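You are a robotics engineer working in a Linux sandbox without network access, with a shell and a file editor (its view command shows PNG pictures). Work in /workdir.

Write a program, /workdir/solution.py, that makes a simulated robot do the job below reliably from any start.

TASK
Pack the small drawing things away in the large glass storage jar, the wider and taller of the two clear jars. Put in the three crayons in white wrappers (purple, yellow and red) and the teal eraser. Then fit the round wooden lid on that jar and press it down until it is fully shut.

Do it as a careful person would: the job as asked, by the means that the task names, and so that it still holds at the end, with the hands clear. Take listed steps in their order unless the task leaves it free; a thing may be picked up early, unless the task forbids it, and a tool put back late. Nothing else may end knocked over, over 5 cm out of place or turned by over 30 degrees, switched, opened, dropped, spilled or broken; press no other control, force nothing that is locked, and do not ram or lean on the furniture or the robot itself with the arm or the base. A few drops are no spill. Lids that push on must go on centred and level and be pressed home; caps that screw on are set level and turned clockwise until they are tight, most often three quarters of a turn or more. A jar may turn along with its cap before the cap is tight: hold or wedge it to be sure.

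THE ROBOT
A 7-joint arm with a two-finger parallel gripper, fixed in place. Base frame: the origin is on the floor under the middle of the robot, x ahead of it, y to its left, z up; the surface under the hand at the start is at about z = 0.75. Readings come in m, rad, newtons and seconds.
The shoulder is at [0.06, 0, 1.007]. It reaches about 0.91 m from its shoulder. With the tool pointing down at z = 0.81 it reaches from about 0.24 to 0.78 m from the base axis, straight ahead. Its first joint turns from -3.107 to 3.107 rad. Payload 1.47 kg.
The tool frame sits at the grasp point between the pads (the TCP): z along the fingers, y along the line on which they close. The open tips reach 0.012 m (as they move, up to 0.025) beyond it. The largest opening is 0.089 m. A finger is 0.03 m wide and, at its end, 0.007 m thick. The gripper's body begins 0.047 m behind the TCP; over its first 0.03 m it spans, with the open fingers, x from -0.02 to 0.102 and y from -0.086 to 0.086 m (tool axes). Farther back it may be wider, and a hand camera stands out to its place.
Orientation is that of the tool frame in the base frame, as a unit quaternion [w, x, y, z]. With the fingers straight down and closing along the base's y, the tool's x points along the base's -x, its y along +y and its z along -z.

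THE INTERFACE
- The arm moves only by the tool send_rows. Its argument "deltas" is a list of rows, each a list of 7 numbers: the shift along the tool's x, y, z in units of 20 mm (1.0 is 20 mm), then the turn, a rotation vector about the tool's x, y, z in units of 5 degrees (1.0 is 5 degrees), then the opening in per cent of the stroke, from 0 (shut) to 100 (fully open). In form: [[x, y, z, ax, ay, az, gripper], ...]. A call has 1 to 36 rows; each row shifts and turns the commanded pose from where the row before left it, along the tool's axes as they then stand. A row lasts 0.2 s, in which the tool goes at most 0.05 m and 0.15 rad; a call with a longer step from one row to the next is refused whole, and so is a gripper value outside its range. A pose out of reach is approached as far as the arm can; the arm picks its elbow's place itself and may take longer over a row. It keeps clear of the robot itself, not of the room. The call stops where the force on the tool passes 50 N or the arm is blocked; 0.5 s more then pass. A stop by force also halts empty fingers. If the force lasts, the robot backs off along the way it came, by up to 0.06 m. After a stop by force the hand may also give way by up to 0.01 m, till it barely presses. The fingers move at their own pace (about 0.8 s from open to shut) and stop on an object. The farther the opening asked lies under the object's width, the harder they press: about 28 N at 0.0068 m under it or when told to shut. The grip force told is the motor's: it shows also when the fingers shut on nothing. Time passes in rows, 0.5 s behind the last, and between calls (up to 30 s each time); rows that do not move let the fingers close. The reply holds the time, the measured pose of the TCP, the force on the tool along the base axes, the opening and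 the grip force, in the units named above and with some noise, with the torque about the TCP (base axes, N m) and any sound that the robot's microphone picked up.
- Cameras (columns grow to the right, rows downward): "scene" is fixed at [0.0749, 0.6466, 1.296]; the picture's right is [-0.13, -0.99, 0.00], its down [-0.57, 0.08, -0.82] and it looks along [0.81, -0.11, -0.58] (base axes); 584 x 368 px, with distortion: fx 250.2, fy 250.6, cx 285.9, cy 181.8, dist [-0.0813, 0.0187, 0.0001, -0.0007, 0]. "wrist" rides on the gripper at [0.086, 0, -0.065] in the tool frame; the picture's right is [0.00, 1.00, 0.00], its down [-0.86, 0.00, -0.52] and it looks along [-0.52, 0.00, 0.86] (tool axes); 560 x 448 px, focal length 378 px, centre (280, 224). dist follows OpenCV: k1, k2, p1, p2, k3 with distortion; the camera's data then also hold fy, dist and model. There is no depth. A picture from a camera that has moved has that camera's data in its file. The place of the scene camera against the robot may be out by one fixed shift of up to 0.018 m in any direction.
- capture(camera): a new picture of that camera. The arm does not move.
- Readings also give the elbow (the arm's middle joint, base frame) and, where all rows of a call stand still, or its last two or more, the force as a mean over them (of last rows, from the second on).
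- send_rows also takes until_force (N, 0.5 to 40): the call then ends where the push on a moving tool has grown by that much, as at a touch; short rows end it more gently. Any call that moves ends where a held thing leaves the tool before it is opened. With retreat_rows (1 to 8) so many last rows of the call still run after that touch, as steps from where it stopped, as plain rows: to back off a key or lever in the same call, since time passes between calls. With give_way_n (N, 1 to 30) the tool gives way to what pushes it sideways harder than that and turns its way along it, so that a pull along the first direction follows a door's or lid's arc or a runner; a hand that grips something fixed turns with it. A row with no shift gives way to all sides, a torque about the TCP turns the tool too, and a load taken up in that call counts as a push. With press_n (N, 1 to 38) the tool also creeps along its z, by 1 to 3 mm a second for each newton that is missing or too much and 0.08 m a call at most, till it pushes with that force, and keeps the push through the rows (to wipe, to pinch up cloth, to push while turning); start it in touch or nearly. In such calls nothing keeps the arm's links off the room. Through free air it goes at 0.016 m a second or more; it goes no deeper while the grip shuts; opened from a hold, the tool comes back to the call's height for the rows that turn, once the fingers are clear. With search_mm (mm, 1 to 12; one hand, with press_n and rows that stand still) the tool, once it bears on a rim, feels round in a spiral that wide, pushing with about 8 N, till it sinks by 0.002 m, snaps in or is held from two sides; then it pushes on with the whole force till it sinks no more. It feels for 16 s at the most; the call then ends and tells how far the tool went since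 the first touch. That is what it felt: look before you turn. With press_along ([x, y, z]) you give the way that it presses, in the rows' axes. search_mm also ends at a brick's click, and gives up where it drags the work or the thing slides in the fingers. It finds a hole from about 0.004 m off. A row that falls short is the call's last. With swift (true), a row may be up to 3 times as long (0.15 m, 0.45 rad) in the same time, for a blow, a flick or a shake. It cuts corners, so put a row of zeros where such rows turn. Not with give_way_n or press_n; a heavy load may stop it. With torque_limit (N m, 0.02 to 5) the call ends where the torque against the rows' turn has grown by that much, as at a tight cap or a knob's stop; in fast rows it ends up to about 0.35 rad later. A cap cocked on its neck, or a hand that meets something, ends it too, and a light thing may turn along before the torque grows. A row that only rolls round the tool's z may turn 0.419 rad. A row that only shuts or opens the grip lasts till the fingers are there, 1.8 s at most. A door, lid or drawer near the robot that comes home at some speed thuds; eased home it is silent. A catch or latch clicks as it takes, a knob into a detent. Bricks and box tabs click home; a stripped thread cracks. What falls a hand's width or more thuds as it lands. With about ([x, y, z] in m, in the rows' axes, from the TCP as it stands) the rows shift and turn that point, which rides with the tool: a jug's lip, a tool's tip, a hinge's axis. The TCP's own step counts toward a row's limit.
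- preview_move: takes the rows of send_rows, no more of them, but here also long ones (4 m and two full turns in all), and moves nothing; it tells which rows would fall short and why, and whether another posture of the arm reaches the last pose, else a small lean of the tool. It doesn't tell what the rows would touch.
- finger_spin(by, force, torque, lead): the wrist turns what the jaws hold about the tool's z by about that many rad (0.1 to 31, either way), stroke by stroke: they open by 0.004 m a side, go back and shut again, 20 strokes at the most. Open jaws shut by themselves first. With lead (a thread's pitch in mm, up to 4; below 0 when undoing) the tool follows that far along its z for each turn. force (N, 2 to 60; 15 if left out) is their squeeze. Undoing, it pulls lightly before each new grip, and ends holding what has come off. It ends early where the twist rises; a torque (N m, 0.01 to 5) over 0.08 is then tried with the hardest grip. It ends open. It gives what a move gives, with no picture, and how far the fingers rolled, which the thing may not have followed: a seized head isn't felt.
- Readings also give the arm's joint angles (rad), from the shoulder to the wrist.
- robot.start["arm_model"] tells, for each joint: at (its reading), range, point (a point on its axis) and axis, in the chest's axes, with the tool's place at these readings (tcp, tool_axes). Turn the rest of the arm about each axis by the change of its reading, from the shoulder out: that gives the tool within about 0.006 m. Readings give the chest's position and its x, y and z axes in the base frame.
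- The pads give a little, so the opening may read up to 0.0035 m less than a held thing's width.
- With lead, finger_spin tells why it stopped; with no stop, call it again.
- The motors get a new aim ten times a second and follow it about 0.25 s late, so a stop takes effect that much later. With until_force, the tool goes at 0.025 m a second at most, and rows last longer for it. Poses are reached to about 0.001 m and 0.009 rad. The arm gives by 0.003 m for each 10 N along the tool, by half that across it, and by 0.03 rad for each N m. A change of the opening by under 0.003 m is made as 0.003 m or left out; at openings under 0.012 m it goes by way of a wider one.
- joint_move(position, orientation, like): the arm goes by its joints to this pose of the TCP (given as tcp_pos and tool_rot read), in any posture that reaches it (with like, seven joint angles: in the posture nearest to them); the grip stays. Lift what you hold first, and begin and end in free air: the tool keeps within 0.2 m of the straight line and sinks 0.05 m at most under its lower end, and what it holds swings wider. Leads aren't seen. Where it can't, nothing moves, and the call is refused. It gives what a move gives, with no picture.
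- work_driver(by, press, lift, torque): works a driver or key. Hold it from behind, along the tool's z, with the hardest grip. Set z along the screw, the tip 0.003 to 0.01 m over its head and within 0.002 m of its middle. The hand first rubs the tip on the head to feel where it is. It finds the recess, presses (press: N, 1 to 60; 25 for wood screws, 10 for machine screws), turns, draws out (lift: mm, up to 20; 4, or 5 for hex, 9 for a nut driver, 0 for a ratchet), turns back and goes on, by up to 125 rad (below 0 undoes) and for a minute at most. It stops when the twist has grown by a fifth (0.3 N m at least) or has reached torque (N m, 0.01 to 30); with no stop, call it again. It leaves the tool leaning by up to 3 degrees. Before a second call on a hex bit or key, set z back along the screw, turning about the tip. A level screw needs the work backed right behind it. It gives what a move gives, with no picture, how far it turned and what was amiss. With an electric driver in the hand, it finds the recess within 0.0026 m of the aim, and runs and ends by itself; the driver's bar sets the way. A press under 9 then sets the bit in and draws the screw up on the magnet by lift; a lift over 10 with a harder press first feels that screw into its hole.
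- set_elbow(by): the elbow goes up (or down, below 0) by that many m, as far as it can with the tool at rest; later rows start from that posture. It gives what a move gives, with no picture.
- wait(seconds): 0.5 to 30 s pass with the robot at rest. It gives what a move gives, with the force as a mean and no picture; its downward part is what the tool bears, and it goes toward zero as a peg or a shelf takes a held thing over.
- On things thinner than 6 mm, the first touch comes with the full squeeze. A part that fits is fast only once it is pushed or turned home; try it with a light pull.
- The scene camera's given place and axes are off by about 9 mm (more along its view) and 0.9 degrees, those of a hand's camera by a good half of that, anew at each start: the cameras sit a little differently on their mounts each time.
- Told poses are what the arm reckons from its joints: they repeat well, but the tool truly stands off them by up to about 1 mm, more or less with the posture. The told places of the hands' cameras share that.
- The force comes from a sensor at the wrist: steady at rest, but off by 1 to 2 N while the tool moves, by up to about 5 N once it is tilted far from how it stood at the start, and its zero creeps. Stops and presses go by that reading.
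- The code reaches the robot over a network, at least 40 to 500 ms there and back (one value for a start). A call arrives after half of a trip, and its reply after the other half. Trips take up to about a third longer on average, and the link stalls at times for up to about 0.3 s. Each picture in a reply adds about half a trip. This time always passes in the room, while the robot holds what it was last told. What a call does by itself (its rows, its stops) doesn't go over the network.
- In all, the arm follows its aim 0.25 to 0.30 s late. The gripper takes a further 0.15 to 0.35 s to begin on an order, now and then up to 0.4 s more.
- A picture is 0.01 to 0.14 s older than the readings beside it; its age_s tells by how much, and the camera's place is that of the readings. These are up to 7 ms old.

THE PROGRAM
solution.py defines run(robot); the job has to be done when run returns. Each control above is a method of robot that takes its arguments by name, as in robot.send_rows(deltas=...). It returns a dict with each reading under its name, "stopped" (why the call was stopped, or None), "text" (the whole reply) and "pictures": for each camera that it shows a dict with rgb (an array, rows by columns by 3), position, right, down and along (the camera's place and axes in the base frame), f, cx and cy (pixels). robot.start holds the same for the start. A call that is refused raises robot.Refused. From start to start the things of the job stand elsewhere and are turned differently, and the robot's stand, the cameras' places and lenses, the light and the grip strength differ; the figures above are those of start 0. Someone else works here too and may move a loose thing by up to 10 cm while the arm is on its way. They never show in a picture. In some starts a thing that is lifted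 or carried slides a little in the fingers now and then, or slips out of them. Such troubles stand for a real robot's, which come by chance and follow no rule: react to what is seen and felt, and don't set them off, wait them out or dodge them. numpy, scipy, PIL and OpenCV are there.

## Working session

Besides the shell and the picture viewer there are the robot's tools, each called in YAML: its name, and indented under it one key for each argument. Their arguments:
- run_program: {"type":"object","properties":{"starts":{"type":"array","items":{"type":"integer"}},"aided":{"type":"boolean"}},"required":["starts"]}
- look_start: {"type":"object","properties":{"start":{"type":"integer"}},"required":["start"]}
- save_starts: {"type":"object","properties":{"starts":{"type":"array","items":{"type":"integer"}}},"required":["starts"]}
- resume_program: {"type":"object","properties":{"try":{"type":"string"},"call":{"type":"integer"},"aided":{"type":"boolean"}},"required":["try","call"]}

Start 0 reads:
clock: 0.0
tcp_pos: [0.2379, 0.4191, 1.1616]
tool_rot: [0.0, 0.0, 1.0, 0.0]
wrist_force: [0.0, 0.0, 0.0]
ft_torque: [0.0, 0.0, 0.0]
opening: 0.0889
grasp_force: 0.0
joint angles: [1.15, -0.024, 0.019, 1.506, 0.0, 1.66, -1.972]
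elbow: [0.0781, 0.0421, 1.301]
chest position: [-0.0001, 0.0, 1.007]
chest axes: [[1.0, 0.0, 0.0], [0.0, 1.0, 0.0], [0.0, 0.0, 1.0]]
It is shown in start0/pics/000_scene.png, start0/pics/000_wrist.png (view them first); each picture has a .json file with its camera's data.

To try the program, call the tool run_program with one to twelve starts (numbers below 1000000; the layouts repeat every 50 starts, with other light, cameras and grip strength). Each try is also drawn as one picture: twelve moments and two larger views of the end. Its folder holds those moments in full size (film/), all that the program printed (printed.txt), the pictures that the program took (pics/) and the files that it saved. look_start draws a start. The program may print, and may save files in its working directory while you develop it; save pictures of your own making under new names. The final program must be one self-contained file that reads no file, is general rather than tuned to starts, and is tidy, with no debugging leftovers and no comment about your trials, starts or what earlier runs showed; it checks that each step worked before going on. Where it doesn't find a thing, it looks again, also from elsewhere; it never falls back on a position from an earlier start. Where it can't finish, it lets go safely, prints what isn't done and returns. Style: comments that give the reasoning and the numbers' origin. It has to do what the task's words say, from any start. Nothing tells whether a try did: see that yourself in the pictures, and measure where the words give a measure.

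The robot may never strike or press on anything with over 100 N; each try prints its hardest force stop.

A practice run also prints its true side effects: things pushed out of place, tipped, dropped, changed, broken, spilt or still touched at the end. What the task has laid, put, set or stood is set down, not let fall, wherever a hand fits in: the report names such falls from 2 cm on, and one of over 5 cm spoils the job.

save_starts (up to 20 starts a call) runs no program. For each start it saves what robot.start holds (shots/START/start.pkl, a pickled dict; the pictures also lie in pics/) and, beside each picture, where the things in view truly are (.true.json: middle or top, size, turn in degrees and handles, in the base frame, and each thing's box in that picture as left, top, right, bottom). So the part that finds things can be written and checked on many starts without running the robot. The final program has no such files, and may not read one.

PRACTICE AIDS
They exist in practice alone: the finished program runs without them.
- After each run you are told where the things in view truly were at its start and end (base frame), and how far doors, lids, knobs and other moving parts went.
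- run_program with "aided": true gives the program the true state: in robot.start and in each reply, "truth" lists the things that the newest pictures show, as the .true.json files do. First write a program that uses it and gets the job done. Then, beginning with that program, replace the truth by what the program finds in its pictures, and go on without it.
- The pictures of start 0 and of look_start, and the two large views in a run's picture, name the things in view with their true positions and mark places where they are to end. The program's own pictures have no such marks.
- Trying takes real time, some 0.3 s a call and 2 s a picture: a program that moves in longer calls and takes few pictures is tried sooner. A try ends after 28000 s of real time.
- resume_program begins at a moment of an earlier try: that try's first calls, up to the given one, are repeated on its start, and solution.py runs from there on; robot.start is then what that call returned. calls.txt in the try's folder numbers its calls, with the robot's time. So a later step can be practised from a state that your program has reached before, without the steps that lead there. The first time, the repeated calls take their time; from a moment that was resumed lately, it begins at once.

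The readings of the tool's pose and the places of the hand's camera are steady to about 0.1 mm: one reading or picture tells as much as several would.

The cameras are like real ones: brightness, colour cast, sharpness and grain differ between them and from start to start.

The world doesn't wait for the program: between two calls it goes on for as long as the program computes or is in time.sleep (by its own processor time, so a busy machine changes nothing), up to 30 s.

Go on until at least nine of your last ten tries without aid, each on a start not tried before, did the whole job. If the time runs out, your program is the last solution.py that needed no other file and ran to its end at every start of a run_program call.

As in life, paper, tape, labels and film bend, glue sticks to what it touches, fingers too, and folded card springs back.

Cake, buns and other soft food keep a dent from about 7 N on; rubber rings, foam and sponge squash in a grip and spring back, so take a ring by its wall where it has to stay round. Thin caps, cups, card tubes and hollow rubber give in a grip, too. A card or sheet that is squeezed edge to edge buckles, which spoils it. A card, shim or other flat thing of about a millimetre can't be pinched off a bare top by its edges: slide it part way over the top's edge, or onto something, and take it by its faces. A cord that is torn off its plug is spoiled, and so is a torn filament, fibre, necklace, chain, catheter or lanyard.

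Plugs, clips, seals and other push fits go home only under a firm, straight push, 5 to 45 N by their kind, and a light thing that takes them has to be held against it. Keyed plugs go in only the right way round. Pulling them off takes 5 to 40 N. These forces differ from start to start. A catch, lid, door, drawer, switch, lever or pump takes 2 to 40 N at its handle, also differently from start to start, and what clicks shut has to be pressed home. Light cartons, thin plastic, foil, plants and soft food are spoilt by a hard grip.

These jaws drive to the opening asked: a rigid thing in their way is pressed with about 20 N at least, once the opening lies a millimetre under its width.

```bash
cd /workdir; ls -laR . | head -50; cat start0/pics/*.json; nproc; free -g; python3 -c "import cv2, scipy, numpy; print(cv2.__version__, scipy.__version__, numpy.__version__)"
```

```text
.:
total 16
drwxr-xr-x  4 agent agent 4096 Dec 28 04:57 .
drwxr-xr-x 22 root  root  4096 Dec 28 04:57 ..
drwxr-xr-x  2 agent agent 4096 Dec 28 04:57 pics
drwxr-xr-x  3 agent agent 4096 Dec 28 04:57 start0

./pics:
total 8
drwxr-xr-x 2 agent agent 4096 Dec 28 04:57 .
drwxr-xr-x 4 agent agent 4096 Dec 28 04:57 ..

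./start0:
total 12
drwxr-xr-x 3 agent agent 4096 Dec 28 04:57 .
drwxr-xr-x 4 agent agent 4096 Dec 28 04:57 ..
drwxr-xr-x 2 agent agent 4096 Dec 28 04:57 pics

./start0/pics:
total 668
drwxr-xr-x 2 agent agent   4096 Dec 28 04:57 .
drwxr-xr-x 3 agent agent   4096 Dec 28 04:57 ..
-rw-r--r-- 1 agent agent    277 Jan  1  1970 000_scene.json
-rw-r--r-- 1 agent agent 297492 Jan  1  1970 000_scene.png
-rw-r--r-- 1 agent agent    195 Jan  1  1970 000_wrist.json
-rw-r--r-- 1 agent agent 368312 Jan  1  1970 000_wrist.png
{"position": [0.0749, 0.6466, 1.296], "right": [-0.1327, -0.9911, 0.0], "down": [-0.5724, 0.0767, -0.8164], "along": [0.8092, -0.1084, -0.5775], "f": 250.2, "cx": 285.9, "cy": 181.8, "fy": 250.6, "dist": [-0.0813, 0.0187, 0.0001, -0.0007, 0], "model": "radial", "age_s": 0.038}{"position": [0.152, 0.419, 1.2266], "right": [0.0005, 1.0, -0.0001], "down": [0.8552, -0.0004, 0.5182], "along": [0.5182, -0.0003, -0.8552], "f": 378.5, "cx": 280.0, "cy": 224.0, "age_s": 0.034}2
               total        used        free      shared  buff/cache   available
Mem:               3           0           3           0           0           3
Swap:              0           0           0
4.12.0 1.16.1 2.3.5
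```

View /workdir/start0/pics/000_scene.png

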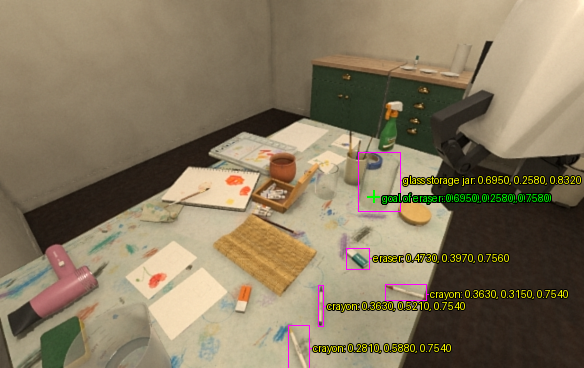

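View /workdir/start0/pics/000_wrist.png

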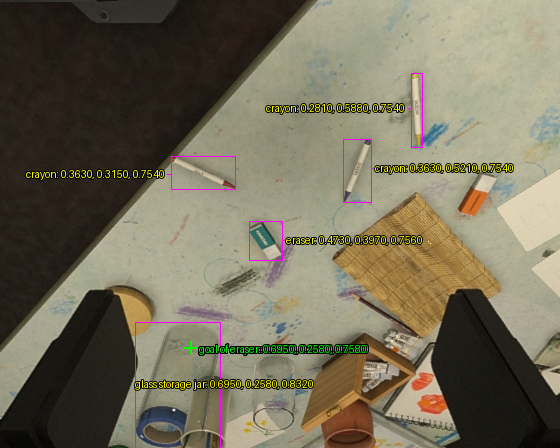

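save_starts:
  starts: [0,1,2,3,4,5,6,7,8,9,10,11,12,13,14,15,16,17,18,19]

```text
shots/0: start.pkl, pics/000_scene.true.json, pics/000_wrist.true.json
shots/1: start.pkl, pics/000_scene.true.json, pics/000_wrist.true.json
shots/2: start.pkl, pics/000_scene.true.json, pics/000_wrist.true.json
shots/3: start.pkl, pics/000_scene.true.json, pics/000_wrist.true.json
shots/4: start.pkl, pics/000_scene.true.json, pics/000_wrist.true.json
shots/5: start.pkl, pics/000_scene.true.json, pics/000_wrist.true.json
shots/6: start.pkl, pics/000_scene.true.json, pics/000_wrist.true.json
shots/7: start.pkl, pics/000_scene.true.json, pics/000_wrist.true.json
shots/8: start.pkl, pics/000_scene.true.json, pics/000_wrist.true.json
shots/9: start.pkl, pics/000_scene.true.json, pics/000_wrist.true.json
shots/10: start.pkl, pics/000_scene.true.json, pics/000_wrist.true.json
shots/11: start.pkl, pics/000_scene.true.json, pics/000_wrist.true.json
shots/12: start.pkl, pics/000_scene.true.json, pics/000_wrist.true.json
shots/13: start.pkl, pics/000_scene.true.json, pics/000_wrist.true.json
shots/14: start.pkl, pics/000_scene.true.json, pics/000_wrist.true.json
shots/15: start.pkl, pics/000_scene.true.json, pics/000_wrist.true.json
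shots/16: start.pkl, pics/000_scene.true.json, pics/000_wrist.true.json
shots/17: start.pkl, pics/000_scene.true.json, pics/000_wrist.true.json
shots/18: start.pkl, pics/000_scene.true.json, pics/000_wrist.true.json
shots/19: start.pkl, pics/000_scene.true.json, pics/000_wrist.true.json
```

```bash
cd /workdir; ls -R shots/0; cat shots/0/pics/*.true.json; python3 -c "
import pickle
d=pickle.load(open('shots/0/start.pkl','rb'))
for k,v in d.items():
    if k=='pictures':
        for c,p in v.items(): print(c,{a:(b.shape if a=='rgb' else b) for a,b in p.items()})
    else: print(k,v)
"
```

```text
shots/0:
pics
start.pkl

shots/0/pics:
000_scene.json
000_scene.png
000_scene.true.json
000_wrist.json
000_wrist.png
000_wrist.true.json
{"time_s": 0.0, "things": [{"name": "crayon", "centre": [0.363, 0.521, 0.754], "size": [0.092, 0.008, 0.008], "yaw": -15.0, "tilt": 0, "foot_top_z": [0.75, 0.758], "box": [318, 285, 323, 326]}, {"name": "glass storage jar", "centre": [0.695, 0.258, 0.832], "size": [0.1, 0.1, 0.164], "yaw": 48.0, "tilt": 0, "foot_top_z": [0.75, 0.914], "box": [358, 152, 400, 211]}, {"name": "crayon", "centre": [0.281, 0.588, 0.754], "size": [0.092, 0.008, 0.008], "yaw": 14.0, "tilt": 0, "foot_top_z": [0.75, 0.758], "box": [288, 325, 309, 373]}, {"name": "crayon", "centre": [0.363, 0.315, 0.754], "size": [0.092, 0.008, 0.008], "yaw": 62.0, "tilt": 0, "foot_top_z": [0.75, 0.758], "box": [385, 284, 426, 300]}, {"name": "eraser", "centre": [0.473, 0.397, 0.756], "size": [0.062, 0.022, 0.012], "yaw": 29.0, "tilt": 0, "foot_top_z": [0.75, 0.762], "box": [346, 248, 369, 269]}]}{"time_s": 0.0, "things": [{"name": "crayon", "centre": [0.363, 0.521, 0.754], "size": [0.092, 0.008, 0.008], "yaw": -15.0, "tilt": 0, "foot_top_z": [0.75, 0.758], "box": [343, 139, 371, 202]},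 {"name": "glass storage jar", "centre": [0.695, 0.258, 0.832], "size": [0.1, 0.1, 0.164], "yaw": 48.0, "tilt": 0, "foot_top_z": [0.75, 0.914], "box": [135, 322, 220, 448]}, {"name": "crayon", "centre": [0.281, 0.588, 0.754], "size": [0.092, 0.008, 0.008], "yaw": 14.0, "tilt": 0, "foot_top_z": [0.75, 0.758], "box": [411, 73, 422, 147]}, {"name": "crayon", "centre": [0.363, 0.315, 0.754], "size": [0.092, 0.008, 0.008], "yaw": 62.0, "tilt": 0, "foot_top_z": [0.75, 0.758], "box": [171, 156, 235, 189]}, {"name": "eraser", "centre": [0.473, 0.397, 0.756], "size": [0.062, 0.022, 0.012], "yaw": 29.0, "tilt": 0, "foot_top_z": [0.75, 0.762], "box": [249, 221, 282, 260]}]}stopped None
text clock: 0.0
tcp_pos: [0.2379, 0.4191, 1.1616]
tool_rot: [0.0, 0.0, 1.0, 0.0]
wrist_force: [0.0, 0.0, 0.0]
ft_torque: [0.0, 0.0, 0.0]
opening: 0.0889
grasp_force: 0.0
joint angles: [1.15, -0.024, 0.019, 1.506, 0.0, 1.66, -1.972]
elbow: [0.0781, 0.0421, 1.301]
chest position: [-0.0001, 0.0, 1.007]
chest axes: [[1.0, 0.0, 0.0], [0.0, 1.0, 0.0], [0.0, 0.0, 1.0]]
clock 0.0
tcp_pos [0.2379, 0.4191, 1.1616]
tool_rot [0.0, 0.0, 1.0, 0.0]
wrist_force [0.0, 0.0, 0.0]
ft_torque [0.0, 0.0, 0.0]
opening 0.0889
grasp_force 0.0
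joint angles [1.15, -0.024, 0.019, 1.506, 0.0, 1.66, -1.972]
elbow [0.0781, 0.0421, 1.301]
chest position [-0.0001, 0.0, 1.007]
chest axes [[1.0, 0.0, 0.0], [0.0, 1.0, 0.0], [0.0, 0.0, 1.0]]
scene {'position': array([0.0749, 0.6466, 1.296 ]), 'right': array([-0.1327, -0.9911,  0.    ]), 'down': array([-0.5724,  0.0767, -0.8164]), 'along': array([ 0.8092, -0.1084, -0.5775]), 'f': 250.2, 'cx': 285.9, 'cy': 181.8, 'fy': 250.6, 'dist': array([-0.0813,  0.0187,  0.0001, -0.0007,  0.    ]), 'model': 'radial', 'age_s': 0.038, 'rgb': (368, 584, 3)}
wrist {'position': array([0.152 , 0.419 , 1.2266]), 'right': array([ 5.e-04,  1.e+00, -1.e-04]), 'down': array([ 8.552e-01, -4.000e-04,  5.182e-01]), 'along': array([ 5.182e-01, -3.000e-04, -8.552e-01]), 'f': 378.5, 'cx': 280.0, 'cy': 224.0, 'age_s': 0.034, 'rgb': (448, 560, 3)}
arm_model {'at': [1.15, -0.02443, 0.0192, 1.50692, 0.00017, 1.65963, -1.9724], 'range': [[-3.05433, 3.05433], [-2.02458, 2.05949], [-3.05433, 3.05433], [-0.05236, 3.15905], [-3.05433, 3.05433], [-1.65806, 3.10669], [-3.05433, 3.05433]], 'point': [[0.06, 0.0, 0.0], [0.06, 0.0, 0.0], [0.0571, -0.0065, 0.2929], [0.0776, 0.0418, 0.2942], [0.2082, 0.3495, 0.4016], [0.2082, 0.3495, 0.4016], [0.2379, 0.4194, 0.3045]], 'axis': [[0.0, 0.0, 1.0], [-0.9128, 0.4085, 0.0], [-0.01, -0.0223, 0.9997], [-0.9204, 0.3909, -0.0005], [0.3893, 0.9169, 0.0881], [-0.9205, 0.3909, -0.0003], [0.0, -0.0007, -1.0]], 'slides': [False, False, False, False, False, False, False], 'tcp': [0.2379, 0.4193, 0.1547], 'tool_axes': [[-1.0, 0.0, 0.0], [0.0, 1.0, -0.0007], [0.0, -0.0007, -1.0]]}
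```

save_starts:
  starts: [20,21,22,23,24,25,26,27,28,29,30,31,32,33,34,35,36,37,38,39]

```text
shots/20: start.pkl, pics/000_scene.true.json, pics/000_wrist.true.json
shots/21: start.pkl, pics/000_scene.true.json, pics/000_wrist.true.json
shots/22: start.pkl, pics/000_scene.true.json, pics/000_wrist.true.json
shots/23: start.pkl, pics/000_scene.true.json, pics/000_wrist.true.json
shots/24: start.pkl, pics/000_scene.true.json, pics/000_wrist.true.json
shots/25: start.pkl, pics/000_scene.true.json, pics/000_wrist.true.json
shots/26: start.pkl, pics/000_scene.true.json, pics/000_wrist.true.json
shots/27: start.pkl, pics/000_scene.true.json, pics/000_wrist.true.json
shots/28: start.pkl, pics/000_scene.true.json, pics/000_wrist.true.json
shots/29: start.pkl, pics/000_scene.true.json, pics/000_wrist.true.json
shots/30: start.pkl, pics/000_scene.true.json, pics/000_wrist.true.json
shots/31: start.pkl, pics/000_scene.true.json, pics/000_wrist.true.json
shots/32: start.pkl, pics/000_scene.true.json, pics/000_wrist.true.json
shots/33: start.pkl, pics/000_scene.true.json, pics/000_wrist.true.json
shots/34: start.pkl, pics/000_scene.true.json, pics/000_wrist.true.json
shots/35: start.pkl, pics/000_scene.true.json, pics/000_wrist.true.json
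shots/36: start.pkl, pics/000_scene.true.json, pics/000_wrist.true.json
shots/37: start.pkl, pics/000_scene.true.json, pics/000_wrist.true.json
shots/38: start.pkl, pics/000_scene.true.json, pics/000_wrist.true.json
shots/39: start.pkl, pics/000_scene.true.json, pics/000_wrist.true.json
```

```bash
cd /workdir; python3 -c "
import pickle,json,numpy as np
for s in range(40):
    d=pickle.load(open(f'shots/{s}/start.pkl','rb'))
    th={}
    for c in ['scene','wrist']:
        for t in json.load(open(f'shots/{s}/pics/000_{c}.true.json'))['things']:
            th[(t['name'],tuple(t['centre']))]=t
    print(s,d['tcp_pos'],d['tool_rot'],d['chest position'],d['pictures']['scene']['position'],d['pictures']['wrist']['f'], d['pictures']['scene']['f'])
    for k,t in sorted(th.items()): print('    ',t['name'],t['centre'],t['size'],t['yaw'],t['tilt'],t['foot_top_z'], 'r=%.3f'%np.hypot(*t['centre'][:2]))
"
```

```text
0 [0.2379, 0.4191, 1.1616] [0.0, 0.0, 1.0, 0.0] [-0.0001, 0.0, 1.007] [0.0749 0.6466 1.296 ] 378.5 250.2
     crayon [0.281, 0.588, 0.754] [0.092, 0.008, 0.008] 14.0 0 [0.75, 0.758] r=0.652
     crayon [0.363, 0.315, 0.754] [0.092, 0.008, 0.008] 62.0 0 [0.75, 0.758] r=0.481
     crayon [0.363, 0.521, 0.754] [0.092, 0.008, 0.008] -15.0 0 [0.75, 0.758] r=0.635
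     eraser [0.473, 0.397, 0.756] [0.062, 0.022, 0.012] 29.0 0 [0.75, 0.762] r=0.618
     glass storage jar [0.695, 0.258, 0.832] [0.1, 0.1, 0.164] 48.0 0 [0.75, 0.914] r=0.741
1 [0.0111, 0.4517, 1.1617] [0.0, 0.0, 1.0, 0.0] [-0.0001, 0.0003, 1.0071] [0.3884 0.493  1.4462] 378.5 259.9
     crayon [0.125, 0.699, 0.754] [0.092, 0.008, 0.008] -117.0 0 [0.75, 0.758] r=0.710
     crayon [0.202, 0.555, 0.754] [0.092, 0.008, 0.008] -121.0 0 [0.75, 0.758] r=0.591
     crayon [0.429, 0.558, 0.754] [0.092, 0.008, 0.008] 92.0 0 [0.75, 0.758] r=0.704
     eraser [0.251, 0.678, 0.756] [0.062, 0.022, 0.012] -54.0 0 [0.75, 0.762] r=0.723
     glass storage jar [0.428, 0.319, 0.832] [0.1, 0.1, 0.164] 36.0 0 [0.75, 0.914] r=0.534
2 [0.0395, 0.4615, 1.1836] [0.0, -0.001, 1.0, 0.002] [-0.0001, -0.0001, 1.007] [0.3849 0.4934 1.4478] 378.5 220.9
     crayon [0.183, 0.462, 0.754] [0.092, 0.008, 0.008] 126.0 0 [0.75, 0.758] r=0.497
     crayon [0.288, 0.496, 0.754] [0.092, 0.008, 0.008] -3.0 0 [0.75, 0.758] r=0.574
     crayon [0.344, 0.407, 0.754] [0.092, 0.008, 0.008] 63.0 0 [0.75, 0.758] r=0.533
     eraser [0.249, 0.581, 0.756] [0.062, 0.022, 0.012] 2.0 0 [0.75, 0.762] r=0.632
     glass storage jar [0.472, 0.346, 0.832] [0.1, 0.1, 0.164] 166.0 0 [0.75, 0.914] r=0.585
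3 [0.4301, 0.0505, 1.1603] [0.002, -0.001, 1.0, 0.001] [-0.0001, 0.0002, 1.0069] [0.0672 0.4942 1.449 ] 378.5 276.2
     crayon [0.154, 0.648, 0.754] [0.092, 0.008, 0.008] -108.0 0 [0.75, 0.758] r=0.666
     crayon [0.237, 0.493, 0.754] [0.092, 0.008, 0.008] 122.0 0 [0.75, 0.758] r=0.547
     crayon [0.376, 0.441, 0.754] [0.092, 0.008, 0.008] 29.0 0 [0.75, 0.758] r=0.580
     eraser [0.179, 0.397, 0.756] [0.062, 0.022, 0.012] 105.0 0 [0.75, 0.762] r=0.435
     glass storage jar [0.354, 0.279, 0.832] [0.1, 0.1, 0.164] -122.0 0 [0.75, 0.914] r=0.451
     lid [0.502, 0.191, 0.763] [0.1, 0.1, 0.025] 135.0 0 [0.75, 0.775] r=0.537
4 [0.0958, 0.3539, 1.1465] [0.001, 0.0, 1.0, 0.001] [0.0001, 0.0, 1.007] [0.219  0.6408 1.4445] 378.5 234.8
     crayon [0.203, 0.534, 0.754] [0.092, 0.008, 0.008] -68.0 0 [0.75, 0.758] r=0.571
     crayon [0.325, 0.32, 0.754] [0.092, 0.008, 0.008] 118.0 0 [0.75, 0.758] r=0.456
     crayon [0.353, 0.612, 0.754] [0.092, 0.008, 0.008] -94.0 0 [0.75, 0.758] r=0.707
     eraser [0.521, 0.455, 0.756] [0.062, 0.022, 0.012] 102.0 0 [0.75, 0.762] r=0.692
     glass storage jar [0.346, 0.458, 0.832] [0.1, 0.1, 0.164] 149.0 0 [0.75, 0.914] r=0.574
5 [0.3893, 0.0444, 1.1799] [0.0, 0.0, 1.0, 0.0] [0.0002, -0.0001, 1.007] [ 0.4135 -0.6241  1.3043] 378.5 317.5
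     crayon [0.105, 0.523, 0.754] [0.092, 0.008, 0.008] -107.0 0 [0.75, 0.758] r=0.533
     crayon [0.315, 0.421, 0.754] [0.092, 0.008, 0.008] 91.0 0 [0.75, 0.758] r=0.526
     crayon [0.375, 0.296, 0.754] [0.092, 0.008, 0.008] -166.0 0 [0.75, 0.758] r=0.478
     eraser [0.173, 0.581, 0.756] [0.062, 0.022, 0.012] 117.0 0 [0.75, 0.762] r=0.606
     glass storage jar [0.442, 0.192, 0.832] [0.1, 0.1, 0.164] -153.0 0 [0.75, 0.914] r=0.482
6 [0.4391, 0.0874, 1.1665] [0.001, 0.0, 1.0, 0.0] [-0.0002, 0.0002, 1.0068] [0.0694 0.6329 1.2972] 378.5 299.8
     crayon [0.263, 0.485, 0.754] [0.092, 0.008, 0.008] -125.0 0 [0.75, 0.758] r=0.552
     crayon [0.339, 0.378, 0.754] [0.092, 0.008, 0.008] 63.0 0 [0.75, 0.758] r=0.508
     crayon [0.465, 0.385, 0.754] [0.092, 0.008, 0.008] -136.0 0 [0.75, 0.758] r=0.604
     eraser [0.421, 0.309, 0.756] [0.062, 0.022, 0.012] 165.0 0 [0.75, 0.762] r=0.522
     glass storage jar [0.582, 0.367, 0.832] [0.1, 0.1, 0.164] 81.0 0 [0.75, 0.914] r=0.688
     lid [0.608, 0.156, 0.763] [0.1, 0.1, 0.025] 135.0 0 [0.75, 0.775] r=0.628
7 [0.0426, 0.372, 1.1423] [0.0, 0.0, 1.0, 0.0] [0.0, -0.0, 1.007] [0.2151 0.4945 1.444 ] 378.5 273.0
     crayon [0.1, 0.7, 0.754] [0.092, 0.008, 0.008] 22.0 0 [0.75, 0.758] r=0.707
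     crayon [0.238, 0.687, 0.754] [0.092, 0.008, 0.008] -75.0 0 [0.75, 0.758] r=0.727
     crayon [0.422, 0.284, 0.754] [0.092, 0.008, 0.008] 74.0 0 [0.75, 0.758] r=0.509
     eraser [0.186, 0.59, 0.756] [0.062, 0.022, 0.012] -20.0 0 [0.75, 0.762] r=0.619
     glass storage jar [0.276, 0.463, 0.832] [0.1, 0.1, 0.164] 138.0 0 [0.75, 0.914] r=0.539
8 [0.2527, 0.3737, 1.1521] [0.0, 0.0, 1.0, 0.0] [-0.0, 0.0001, 1.0071] [0.3952 0.4979 1.4435] 378.5 283.1
     crayon [0.204, 0.501, 0.754] [0.092, 0.008, 0.008] -173.0 0 [0.75, 0.758] r=0.541
     crayon [0.245, 0.722, 0.754] [0.092, 0.008, 0.008] -46.0 0 [0.75, 0.758] r=0.762
     crayon [0.246, 0.448, 0.754] [0.092, 0.008, 0.008] -155.0 0 [0.75, 0.758] r=0.511
     eraser [0.334, 0.363, 0.756] [0.062, 0.022, 0.012] -74.0 0 [0.75, 0.762] r=0.493
     glass storage jar [0.535, 0.417, 0.832] [0.1, 0.1, 0.164] 156.0 0 [0.75, 0.914] r=0.678
9 [0.0159, 0.391, 1.2302] [0.0, 0.0, 1.0, 0.0] [-0.0002, -0.0002, 1.0069] [0.2072 0.4906 1.4475] 378.5 220.9
     crayon [0.042, 0.599, 0.754] [0.092, 0.008, 0.008] -158.0 0 [0.75, 0.758] r=0.600
     crayon [0.122, 0.498, 0.754] [0.092, 0.008, 0.008] -69.0 0 [0.75, 0.758] r=0.513
     crayon [0.264, 0.626, 0.754] [0.092, 0.008, 0.008] 122.0 0 [0.75, 0.758] r=0.679
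     eraser [0.431, 0.404, 0.756] [0.062, 0.022, 0.012] -60.0 0 [0.75, 0.762] r=0.591
     glass storage jar [0.262, 0.418, 0.832] [0.1, 0.1, 0.164] -171.0 0 [0.75, 0.914] r=0.493
10 [0.4035, 0.2266, 1.2303] [0.0, 0.0, 1.0, 0.0] [-0.0001, 0.0, 1.0069] [ 0.2345 -0.6262  1.4608] 378.5 305.6
     crayon [0.1, 0.61, 0.754] [0.092, 0.008, 0.008] -40.0 0 [0.75, 0.758] r=0.618
     crayon [0.393, 0.608, 0.754] [0.092, 0.008, 0.008] -66.0 0 [0.75, 0.758] r=0.724
     crayon [0.41, 0.352, 0.754] [0.092, 0.008, 0.008] 108.0 0 [0.75, 0.758] r=0.540
     eraser [0.206, 0.711, 0.756] [0.062, 0.022, 0.012] -168.0 0 [0.75, 0.762] r=0.740
     glass storage jar [0.521, 0.511, 0.832] [0.1, 0.1, 0.164] 63.0 0 [0.75, 0.914] r=0.730
11 [0.0583, 0.3596, 1.172] [0.0, 0.0, 1.0, 0.0] [0.0001, -0.0002, 1.0071] [ 0.4131 -0.6221  1.3134] 378.5 255.4
     crayon [0.204, 0.542, 0.754] [0.092, 0.008, 0.008] 96.0 0 [0.75, 0.758] r=0.579
     crayon [0.238, 0.617, 0.754] [0.092, 0.008, 0.008] -76.0 0 [0.75, 0.758] r=0.661
     crayon [0.318, 0.321, 0.754] [0.092, 0.008, 0.008] -47.0 0 [0.75, 0.758] r=0.452
     eraser [0.376, 0.444, 0.756] [0.062, 0.022, 0.012] 113.0 0 [0.75, 0.762] r=0.582
     glass storage jar [0.52, 0.327, 0.832] [0.1, 0.1, 0.164] -78.0 0 [0.75, 0.914] r=0.614
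12 [0.2999, 0.2446, 1.2122] [0.0, -0.001, 1.0, -0.001] [0.0, -0.0001, 1.007] [ 0.0598 -0.4745  1.4597] 378.5 322.4
     crayon [0.224, 0.609, 0.754] [0.092, 0.008, 0.008] 76.0 0 [0.75, 0.758] r=0.649
     crayon [0.25, 0.387, 0.754] [0.092, 0.008, 0.008] -51.0 0 [0.75, 0.758] r=0.461
     crayon [0.407, 0.516, 0.754] [0.092, 0.008, 0.008] -97.0 0 [0.75, 0.758] r=0.657
     eraser [0.469, 0.465, 0.756] [0.062, 0.022, 0.012] 46.0 0 [0.75, 0.762] r=0.660
     glass storage jar [0.508, 0.328, 0.832] [0.1, 0.1, 0.164] -170.0 0 [0.75, 0.914] r=0.605
13 [0.446, 0.087, 1.1403] [0.001, 0.0, 1.0, 0.0] [-0.0, -0.0001, 1.007] [ 0.2285 -0.6214  1.306 ] 378.5 311.9
     blue paintbrush [0.73, 0.295, 0.852] [0.006, 0.006, 0.19] -5.0 169 [0.758, 0.946] r=0.787
     crayon [0.153, 0.449, 0.754] [0.092, 0.008, 0.008] 53.0 0 [0.75, 0.758] r=0.474
     crayon [0.349, 0.43, 0.754] [0.092, 0.008, 0.008] 153.0 0 [0.75, 0.758] r=0.554
     crayon [0.433, 0.25, 0.754] [0.092, 0.008, 0.008] -23.0 0 [0.75, 0.758] r=0.500
     eraser [0.337, 0.309, 0.756] [0.062, 0.022, 0.012] -136.0 0 [0.75, 0.762] r=0.457
     glass storage jar [0.515, 0.397, 0.832] [0.1, 0.1, 0.164] 127.0 0 [0.75, 0.914] r=0.650
     green paintbrush [0.759, 0.253, 0.851] [0.005, 0.005, 0.19] -126.0 169 [0.758, 0.945] r=0.800
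     lid [0.537, 0.156, 0.763] [0.1, 0.1, 0.025] 135.0 0 [0.75, 0.775] r=0.559
14 [0.1215, 0.3725, 1.2142] [-0.001, 0.001, 1.0, -0.001] [0.0001, 0.0, 1.007] [ 0.393  -0.6204  1.469 ] 378.5 255.9
     crayon [0.235, 0.423, 0.754] [0.092, 0.008, 0.008] 11.0 0 [0.75, 0.758] r=0.484
     crayon [0.246, 0.554, 0.754] [0.092, 0.008, 0.008] -137.0 0 [0.75, 0.758] r=0.606
     crayon [0.486, 0.486, 0.754] [0.092, 0.008, 0.008] -23.0 0 [0.75, 0.758] r=0.687
     eraser [0.429, 0.291, 0.756] [0.062, 0.022, 0.012] 164.0 0 [0.75, 0.762] r=0.518
     glass storage jar [0.639, 0.305, 0.832] [0.1, 0.1, 0.164] 67.0 0 [0.75, 0.914] r=0.708
15 [0.422, 0.2708, 1.1662] [0.001, 0.0, 1.0, 0.0] [0.0002, -0.0, 1.0071] [ 0.0607 -0.6241  1.4612] 378.5 264.2
     blue paintbrush [0.73, 0.366, 0.852] [0.006, 0.006, 0.19] -5.0 169 [0.758, 0.946] r=0.817Traceback (most recent call last):
  File "<string>", line 10, in <module>
    for k,t in sorted(th.items()): print('    ',t['name'],t['centre'],t['size'],t['yaw'],t['tilt'],t['foot_top_z'], 'r=%.3f'%np.hypot(*t['centre'][:2]))
                                                                      ~^^^^^^^^
KeyError: 'size'
```

```bash
cd /workdir; mkdir -p dev v; cat > dev/mont.py <<'E'
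import sys,cv2,numpy as np
def mont(files,out,cols,scale=1):
    ims=[cv2.imread(f) if isinstance(f,str) else f for f in files]
    h=max(i.shape[0] for i in ims);w=max(i.shape[1] for i in ims)
    rows=(len(ims)+cols-1)//cols
    M=np.zeros((rows*h,cols*w,3),np.uint8)
    for k,i in enumerate(ims):
        M[k//cols*h:k//cols*h+i.shape[0],k%cols*w:k%cols*w+i.shape[1]]=i
    if scale!=1: M=cv2.resize(M,None,fx=scale,fy=scale,interpolation=cv2.INTER_CUBIC if scale>1 else cv2.INTER_AREA)
    cv2.imwrite(out,M)
if __name__=='__main__':
    mont(sys.argv[4:],sys.argv[1],int(sys.argv[2]),float(sys.argv[3]))
E
python3 dev/mont.py v/a.png 3 1 $(for s in 0 1 2 3 4 5 6 7 8; do echo shots/$s/pics/000_wrist.png; done); python3 dev/mont.py v/b.png 3 1 $(for s in 0 1 2 3 4 5 6 7 8; do echo shots/$s/pics/000_scene.png; done)
```

```text
(no output)
```

View /workdir/v/a.png

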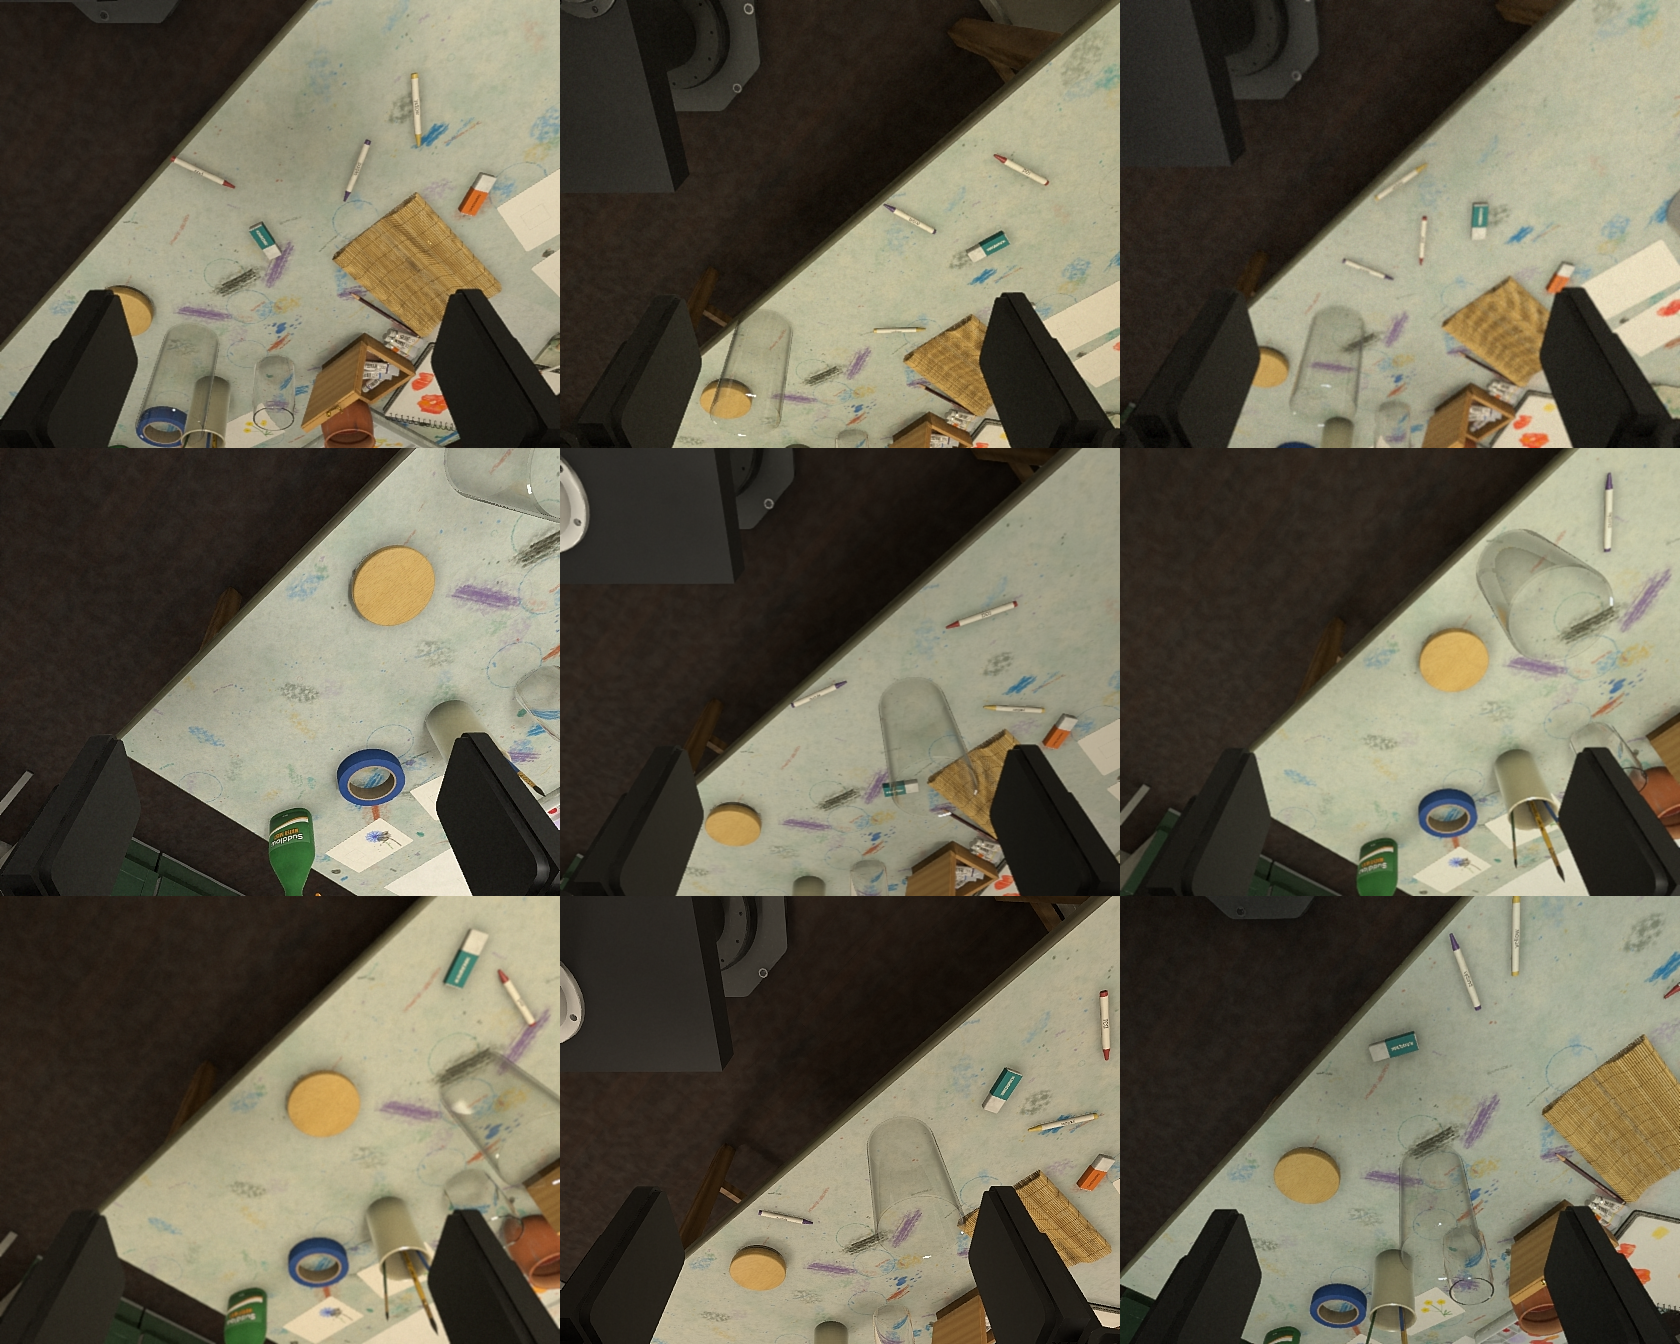

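View /workdir/v/b.png

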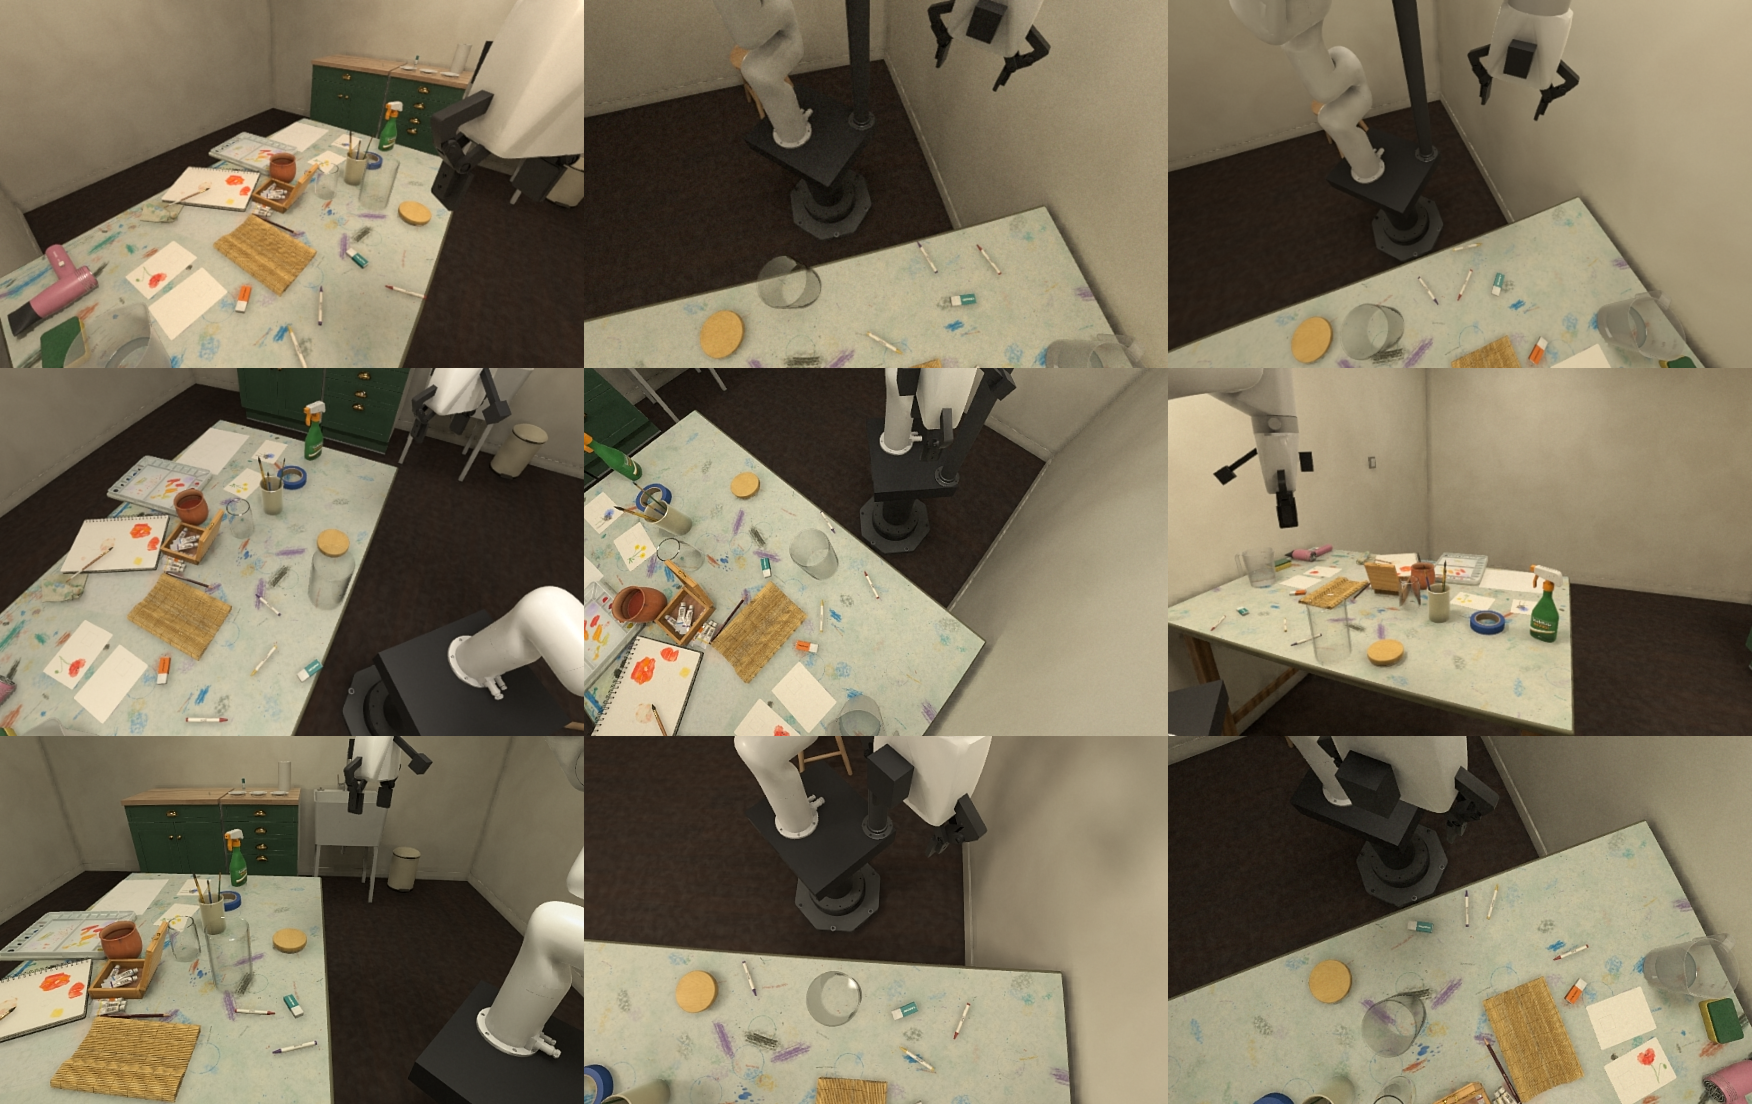

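```bash
cd /workdir; python3 -c "
import pickle,json,numpy as np
names={}
for s in range(40):
    d=pickle.load(open(f'shots/{s}/start.pkl','rb'))
    th={}
    for c in ['scene','wrist']:
        for t in json.load(open(f'shots/{s}/pics/000_{c}.true.json'))['things']:
            th[(t['name'],tuple(t.get('centre',[0,0,0])))]=t
    print(s,d['tcp_pos'],d['pictures']['scene']['position'],end=' ')
    for k,t in sorted(th.items()):
        names.setdefault(t['name'],t)
        if t['name'] in('lid','glass storage jar'): print(t['name'][:3],t['centre'][:2],t.get('yaw'),'r=%.3f'%np.hypot(*t['centre'][:2]),end=' ')
    print('maxr %.3f'%max(np.hypot(*t['centre'][:2]) for t in th.values() if t['name'] in('crayon','eraser')) if any(t['name'] in('crayon','eraser') for t in th.values()) else '')
for n,t in names.items(): print(t)
"
```

```text
0 [0.2379, 0.4191, 1.1616] [0.0749 0.6466 1.296 ] gla [0.695, 0.258] 48.0 r=0.741 maxr 0.652
1 [0.0111, 0.4517, 1.1617] [0.3884 0.493  1.4462] gla [0.428, 0.319] 36.0 r=0.534 maxr 0.723
2 [0.0395, 0.4615, 1.1836] [0.3849 0.4934 1.4478] gla [0.472, 0.346] 166.0 r=0.585 maxr 0.632
3 [0.4301, 0.0505, 1.1603] [0.0672 0.4942 1.449 ] gla [0.354, 0.279] -122.0 r=0.451 lid [0.502, 0.191] 135.0 r=0.537 maxr 0.666
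4 [0.0958, 0.3539, 1.1465] [0.219  0.6408 1.4445] gla [0.346, 0.458] 149.0 r=0.574 maxr 0.707
5 [0.3893, 0.0444, 1.1799] [ 0.4135 -0.6241  1.3043] gla [0.442, 0.192] -153.0 r=0.482 maxr 0.606
6 [0.4391, 0.0874, 1.1665] [0.0694 0.6329 1.2972] gla [0.582, 0.367] 81.0 r=0.688 lid [0.608, 0.156] 135.0 r=0.628 maxr 0.604
7 [0.0426, 0.372, 1.1423] [0.2151 0.4945 1.444 ] gla [0.276, 0.463] 138.0 r=0.539 maxr 0.727
8 [0.2527, 0.3737, 1.1521] [0.3952 0.4979 1.4435] gla [0.535, 0.417] 156.0 r=0.678 maxr 0.762
9 [0.0159, 0.391, 1.2302] [0.2072 0.4906 1.4475] gla [0.262, 0.418] -171.0 r=0.493 maxr 0.679
10 [0.4035, 0.2266, 1.2303] [ 0.2345 -0.6262  1.4608] gla [0.521, 0.511] 63.0 r=0.730 maxr 0.740
11 [0.0583, 0.3596, 1.172] [ 0.4131 -0.6221  1.3134] gla [0.52, 0.327] -78.0 r=0.614 maxr 0.661
12 [0.2999, 0.2446, 1.2122] [ 0.0598 -0.4745  1.4597] gla [0.508, 0.328] -170.0 r=0.605 maxr 0.660
13 [0.446, 0.087, 1.1403] [ 0.2285 -0.6214  1.306 ] gla [0.515, 0.397] 127.0 r=0.650 lid [0.537, 0.156] 135.0 r=0.559 maxr 0.554
14 [0.1215, 0.3725, 1.2142] [ 0.393  -0.6204  1.469 ] gla [0.639, 0.305] 67.0 r=0.708 maxr 0.687
15 [0.422, 0.2708, 1.1662] [ 0.0607 -0.6241  1.4612] gla [0.504, 0.381] 65.0 r=0.632 lid [0.537, 0.226] 135.0 r=0.583 maxr 0.690
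16 [0.2114, 0.329, 1.2277] [ 0.2121 -0.6209  1.3078] gla [0.567, 0.349] 49.0 r=0.666 maxr 0.680
17 [0.3272, 0.3162, 1.2082] [ 0.0733 -0.6322  1.3045] gla [0.584, 0.369] 113.0 r=0.691 maxr 0.699
18 [0.3528, 0.2896, 1.1597] [0.2369 0.484  1.2936] gla [0.467, 0.245] 17.0 r=0.527 maxr 0.676
19 [0.168, 0.4314, 1.1822] [0.3847 0.6466 1.4474] gla [0.404, 0.281] -27.0 r=0.492 maxr 0.741
20 [0.3528, 0.1608, 1.2167] [ 0.2418 -0.4795  1.4664] gla [0.53, 0.426] -79.0 r=0.680 maxr 0.682
21 [0.3049, 0.0982, 1.171] [ 0.0433 -0.4743  1.2982] gla [0.564, 0.317] -166.0 r=0.647 maxr 0.674
22 [0.3854, 0.0713, 1.1502] [0.0532 0.6306 1.4502] gla [0.629, 0.396] -170.0 r=0.743 maxr 0.751
23 [0.2391, 0.4146, 1.1401] [ 0.2148 -0.6223  1.4615] gla [0.652, 0.402] -57.0 r=0.766 maxr 0.730
24 [0.0321, 0.3985, 1.1914] [0.3874 0.636  1.4495] gla [0.575, 0.385] 78.0 r=0.692 maxr 0.668
25 [0.2246, 0.3781, 1.2023] [ 0.2124 -0.6209  1.3075] gla [0.612, 0.277] 135.0 r=0.672 maxr 0.569
26 [0.4237, 0.0302, 1.1865] [0.0568 0.6303 1.4512] gla [0.49, 0.32] 98.0 r=0.585 maxr 0.635
27 [0.3332, 0.2484, 1.1683] [ 0.2164 -0.476   1.4549] gla [0.51, 0.484] 161.0 r=0.703 maxr 0.776
28 [0.1723, 0.4444, 1.1762] [0.3905 0.6315 1.4511] gla [0.494, 0.274] 137.0 r=0.565 maxr 0.658
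29 [0.3957, 0.2404, 1.181] [ 0.2073 -0.4766  1.2984] gla [0.433, 0.344] 62.0 r=0.553 lid [0.537, 0.156] 135.0 r=0.559 maxr 0.554
30 [0.3923, 0.0321, 1.1959] [0.3842 0.6341 1.4528] gla [0.49, 0.4] 125.0 r=0.633 maxr 0.651
31 [0.0314, 0.4824, 1.1339] [0.2158 0.6383 1.4457] gla [0.521, 0.326] -147.0 r=0.615 maxr 0.648
32 [0.0591, 0.3543, 1.1942] [0.2135 0.6323 1.4496] gla [0.416, 0.191] -40.0 r=0.458 maxr 0.591
33 [0.2604, 0.3826, 1.2135] [0.4022 0.6351 1.447 ] gla [0.546, 0.423] -171.0 r=0.691 maxr 0.680
34 [0.133, 0.4338, 1.1606] [0.4035 0.6283 1.4523] gla [0.493, 0.279] 38.0 r=0.566 maxr 0.599
35 [0.1829, 0.3135, 1.2307] [0.3911 0.4924 1.4453] gla [0.66, 0.375] 49.0 r=0.759 maxr 0.754
36 [0.1862, 0.4049, 1.21] [ 0.2075 -0.4764  1.2985] gla [0.498, 0.427] -120.0 r=0.656 maxr 0.690
37 [0.1648, 0.3673, 1.1636] [ 0.3941 -0.6239  1.4587] gla [0.547, 0.38] 118.0 r=0.666 maxr 0.648
38 [0.3266, 0.1576, 1.1521] [0.062  0.6356 1.4494] gla [0.496, 0.387] -92.0 r=0.629 lid [0.537, 0.226] 135.0 r=0.583 maxr 0.709
39 [0.3669, 0.0433, 1.2044] [ 0.3907 -0.6227  1.303 ] gla [0.593, 0.282] -63.0 r=0.657 maxr 0.632
{'name': 'crayon', 'centre': [0.281, 0.588, 0.754], 'size': [0.092, 0.008, 0.008], 'yaw': 14.0, 'tilt': 0, 'foot_top_z': [0.75, 0.758], 'box': [411, 73, 422, 147]}
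{'name': 'eraser', 'centre': [0.473, 0.397, 0.756], 'size': [0.062, 0.022, 0.012], 'yaw': 29.0, 'tilt': 0, 'foot_top_z': [0.75, 0.762], 'box': [249, 221, 282, 260]}
{'name': 'glass storage jar', 'centre': [0.695, 0.258, 0.832], 'size': [0.1, 0.1, 0.164], 'yaw': 48.0, 'tilt': 0, 'foot_top_z': [0.75, 0.914], 'box': [135, 322, 220, 448]}
{'name': 'lid', 'centre': [0.502, 0.191, 0.763], 'size': [0.1, 0.1, 0.025], 'yaw': 135.0, 'tilt': 0, 'foot_top_z': [0.75, 0.775], 'box': [352, 97, 435, 178]}
{'name': 'blue paintbrush', 'centre': [0.73, 0.295, 0.852], 'size': [0.006, 0.006, 0.19], 'yaw': -5.0, 'tilt': 169, 'foot_top_z': [0.758, 0.946], 'box': [447, 332, 475, 366]}
{'name': 'green paintbrush', 'centre': [0.759, 0.253, 0.851], 'size': [0.005, 0.005, 0.19], 'yaw': -126.0, 'tilt': 169, 'foot_top_z': [0.758, 0.945], 'box': [410, 345, 421, 415]}
{'name': 'brass hook', 'centre': [0.6, 0.568, 0.899], 'handles': [[0.599, 0.568, 0.899]], 'moves': 'turns', 'axis': [-0.23, -0.29, 0.93], 'pivot': [0.613, 0.559, 0.899], 'now': 80.0, 'shut_open': [0.0, 80.0], 'box': [530, 270, 558, 286]}
```

```bash
cd /workdir; python3 dev/mont.py v/a.png 3 1 $(for s in 10 11 12 13 14 15 16 17 18; do echo shots/$s/pics/000_wrist.png; done); python3 dev/mont.py v/b.png 3 1 $(for s in 10 11 12 13 14 15 16 17 18 19 20 21; do echo shots/$s/pics/000_scene.png; done)
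```

```text
(no output)
```

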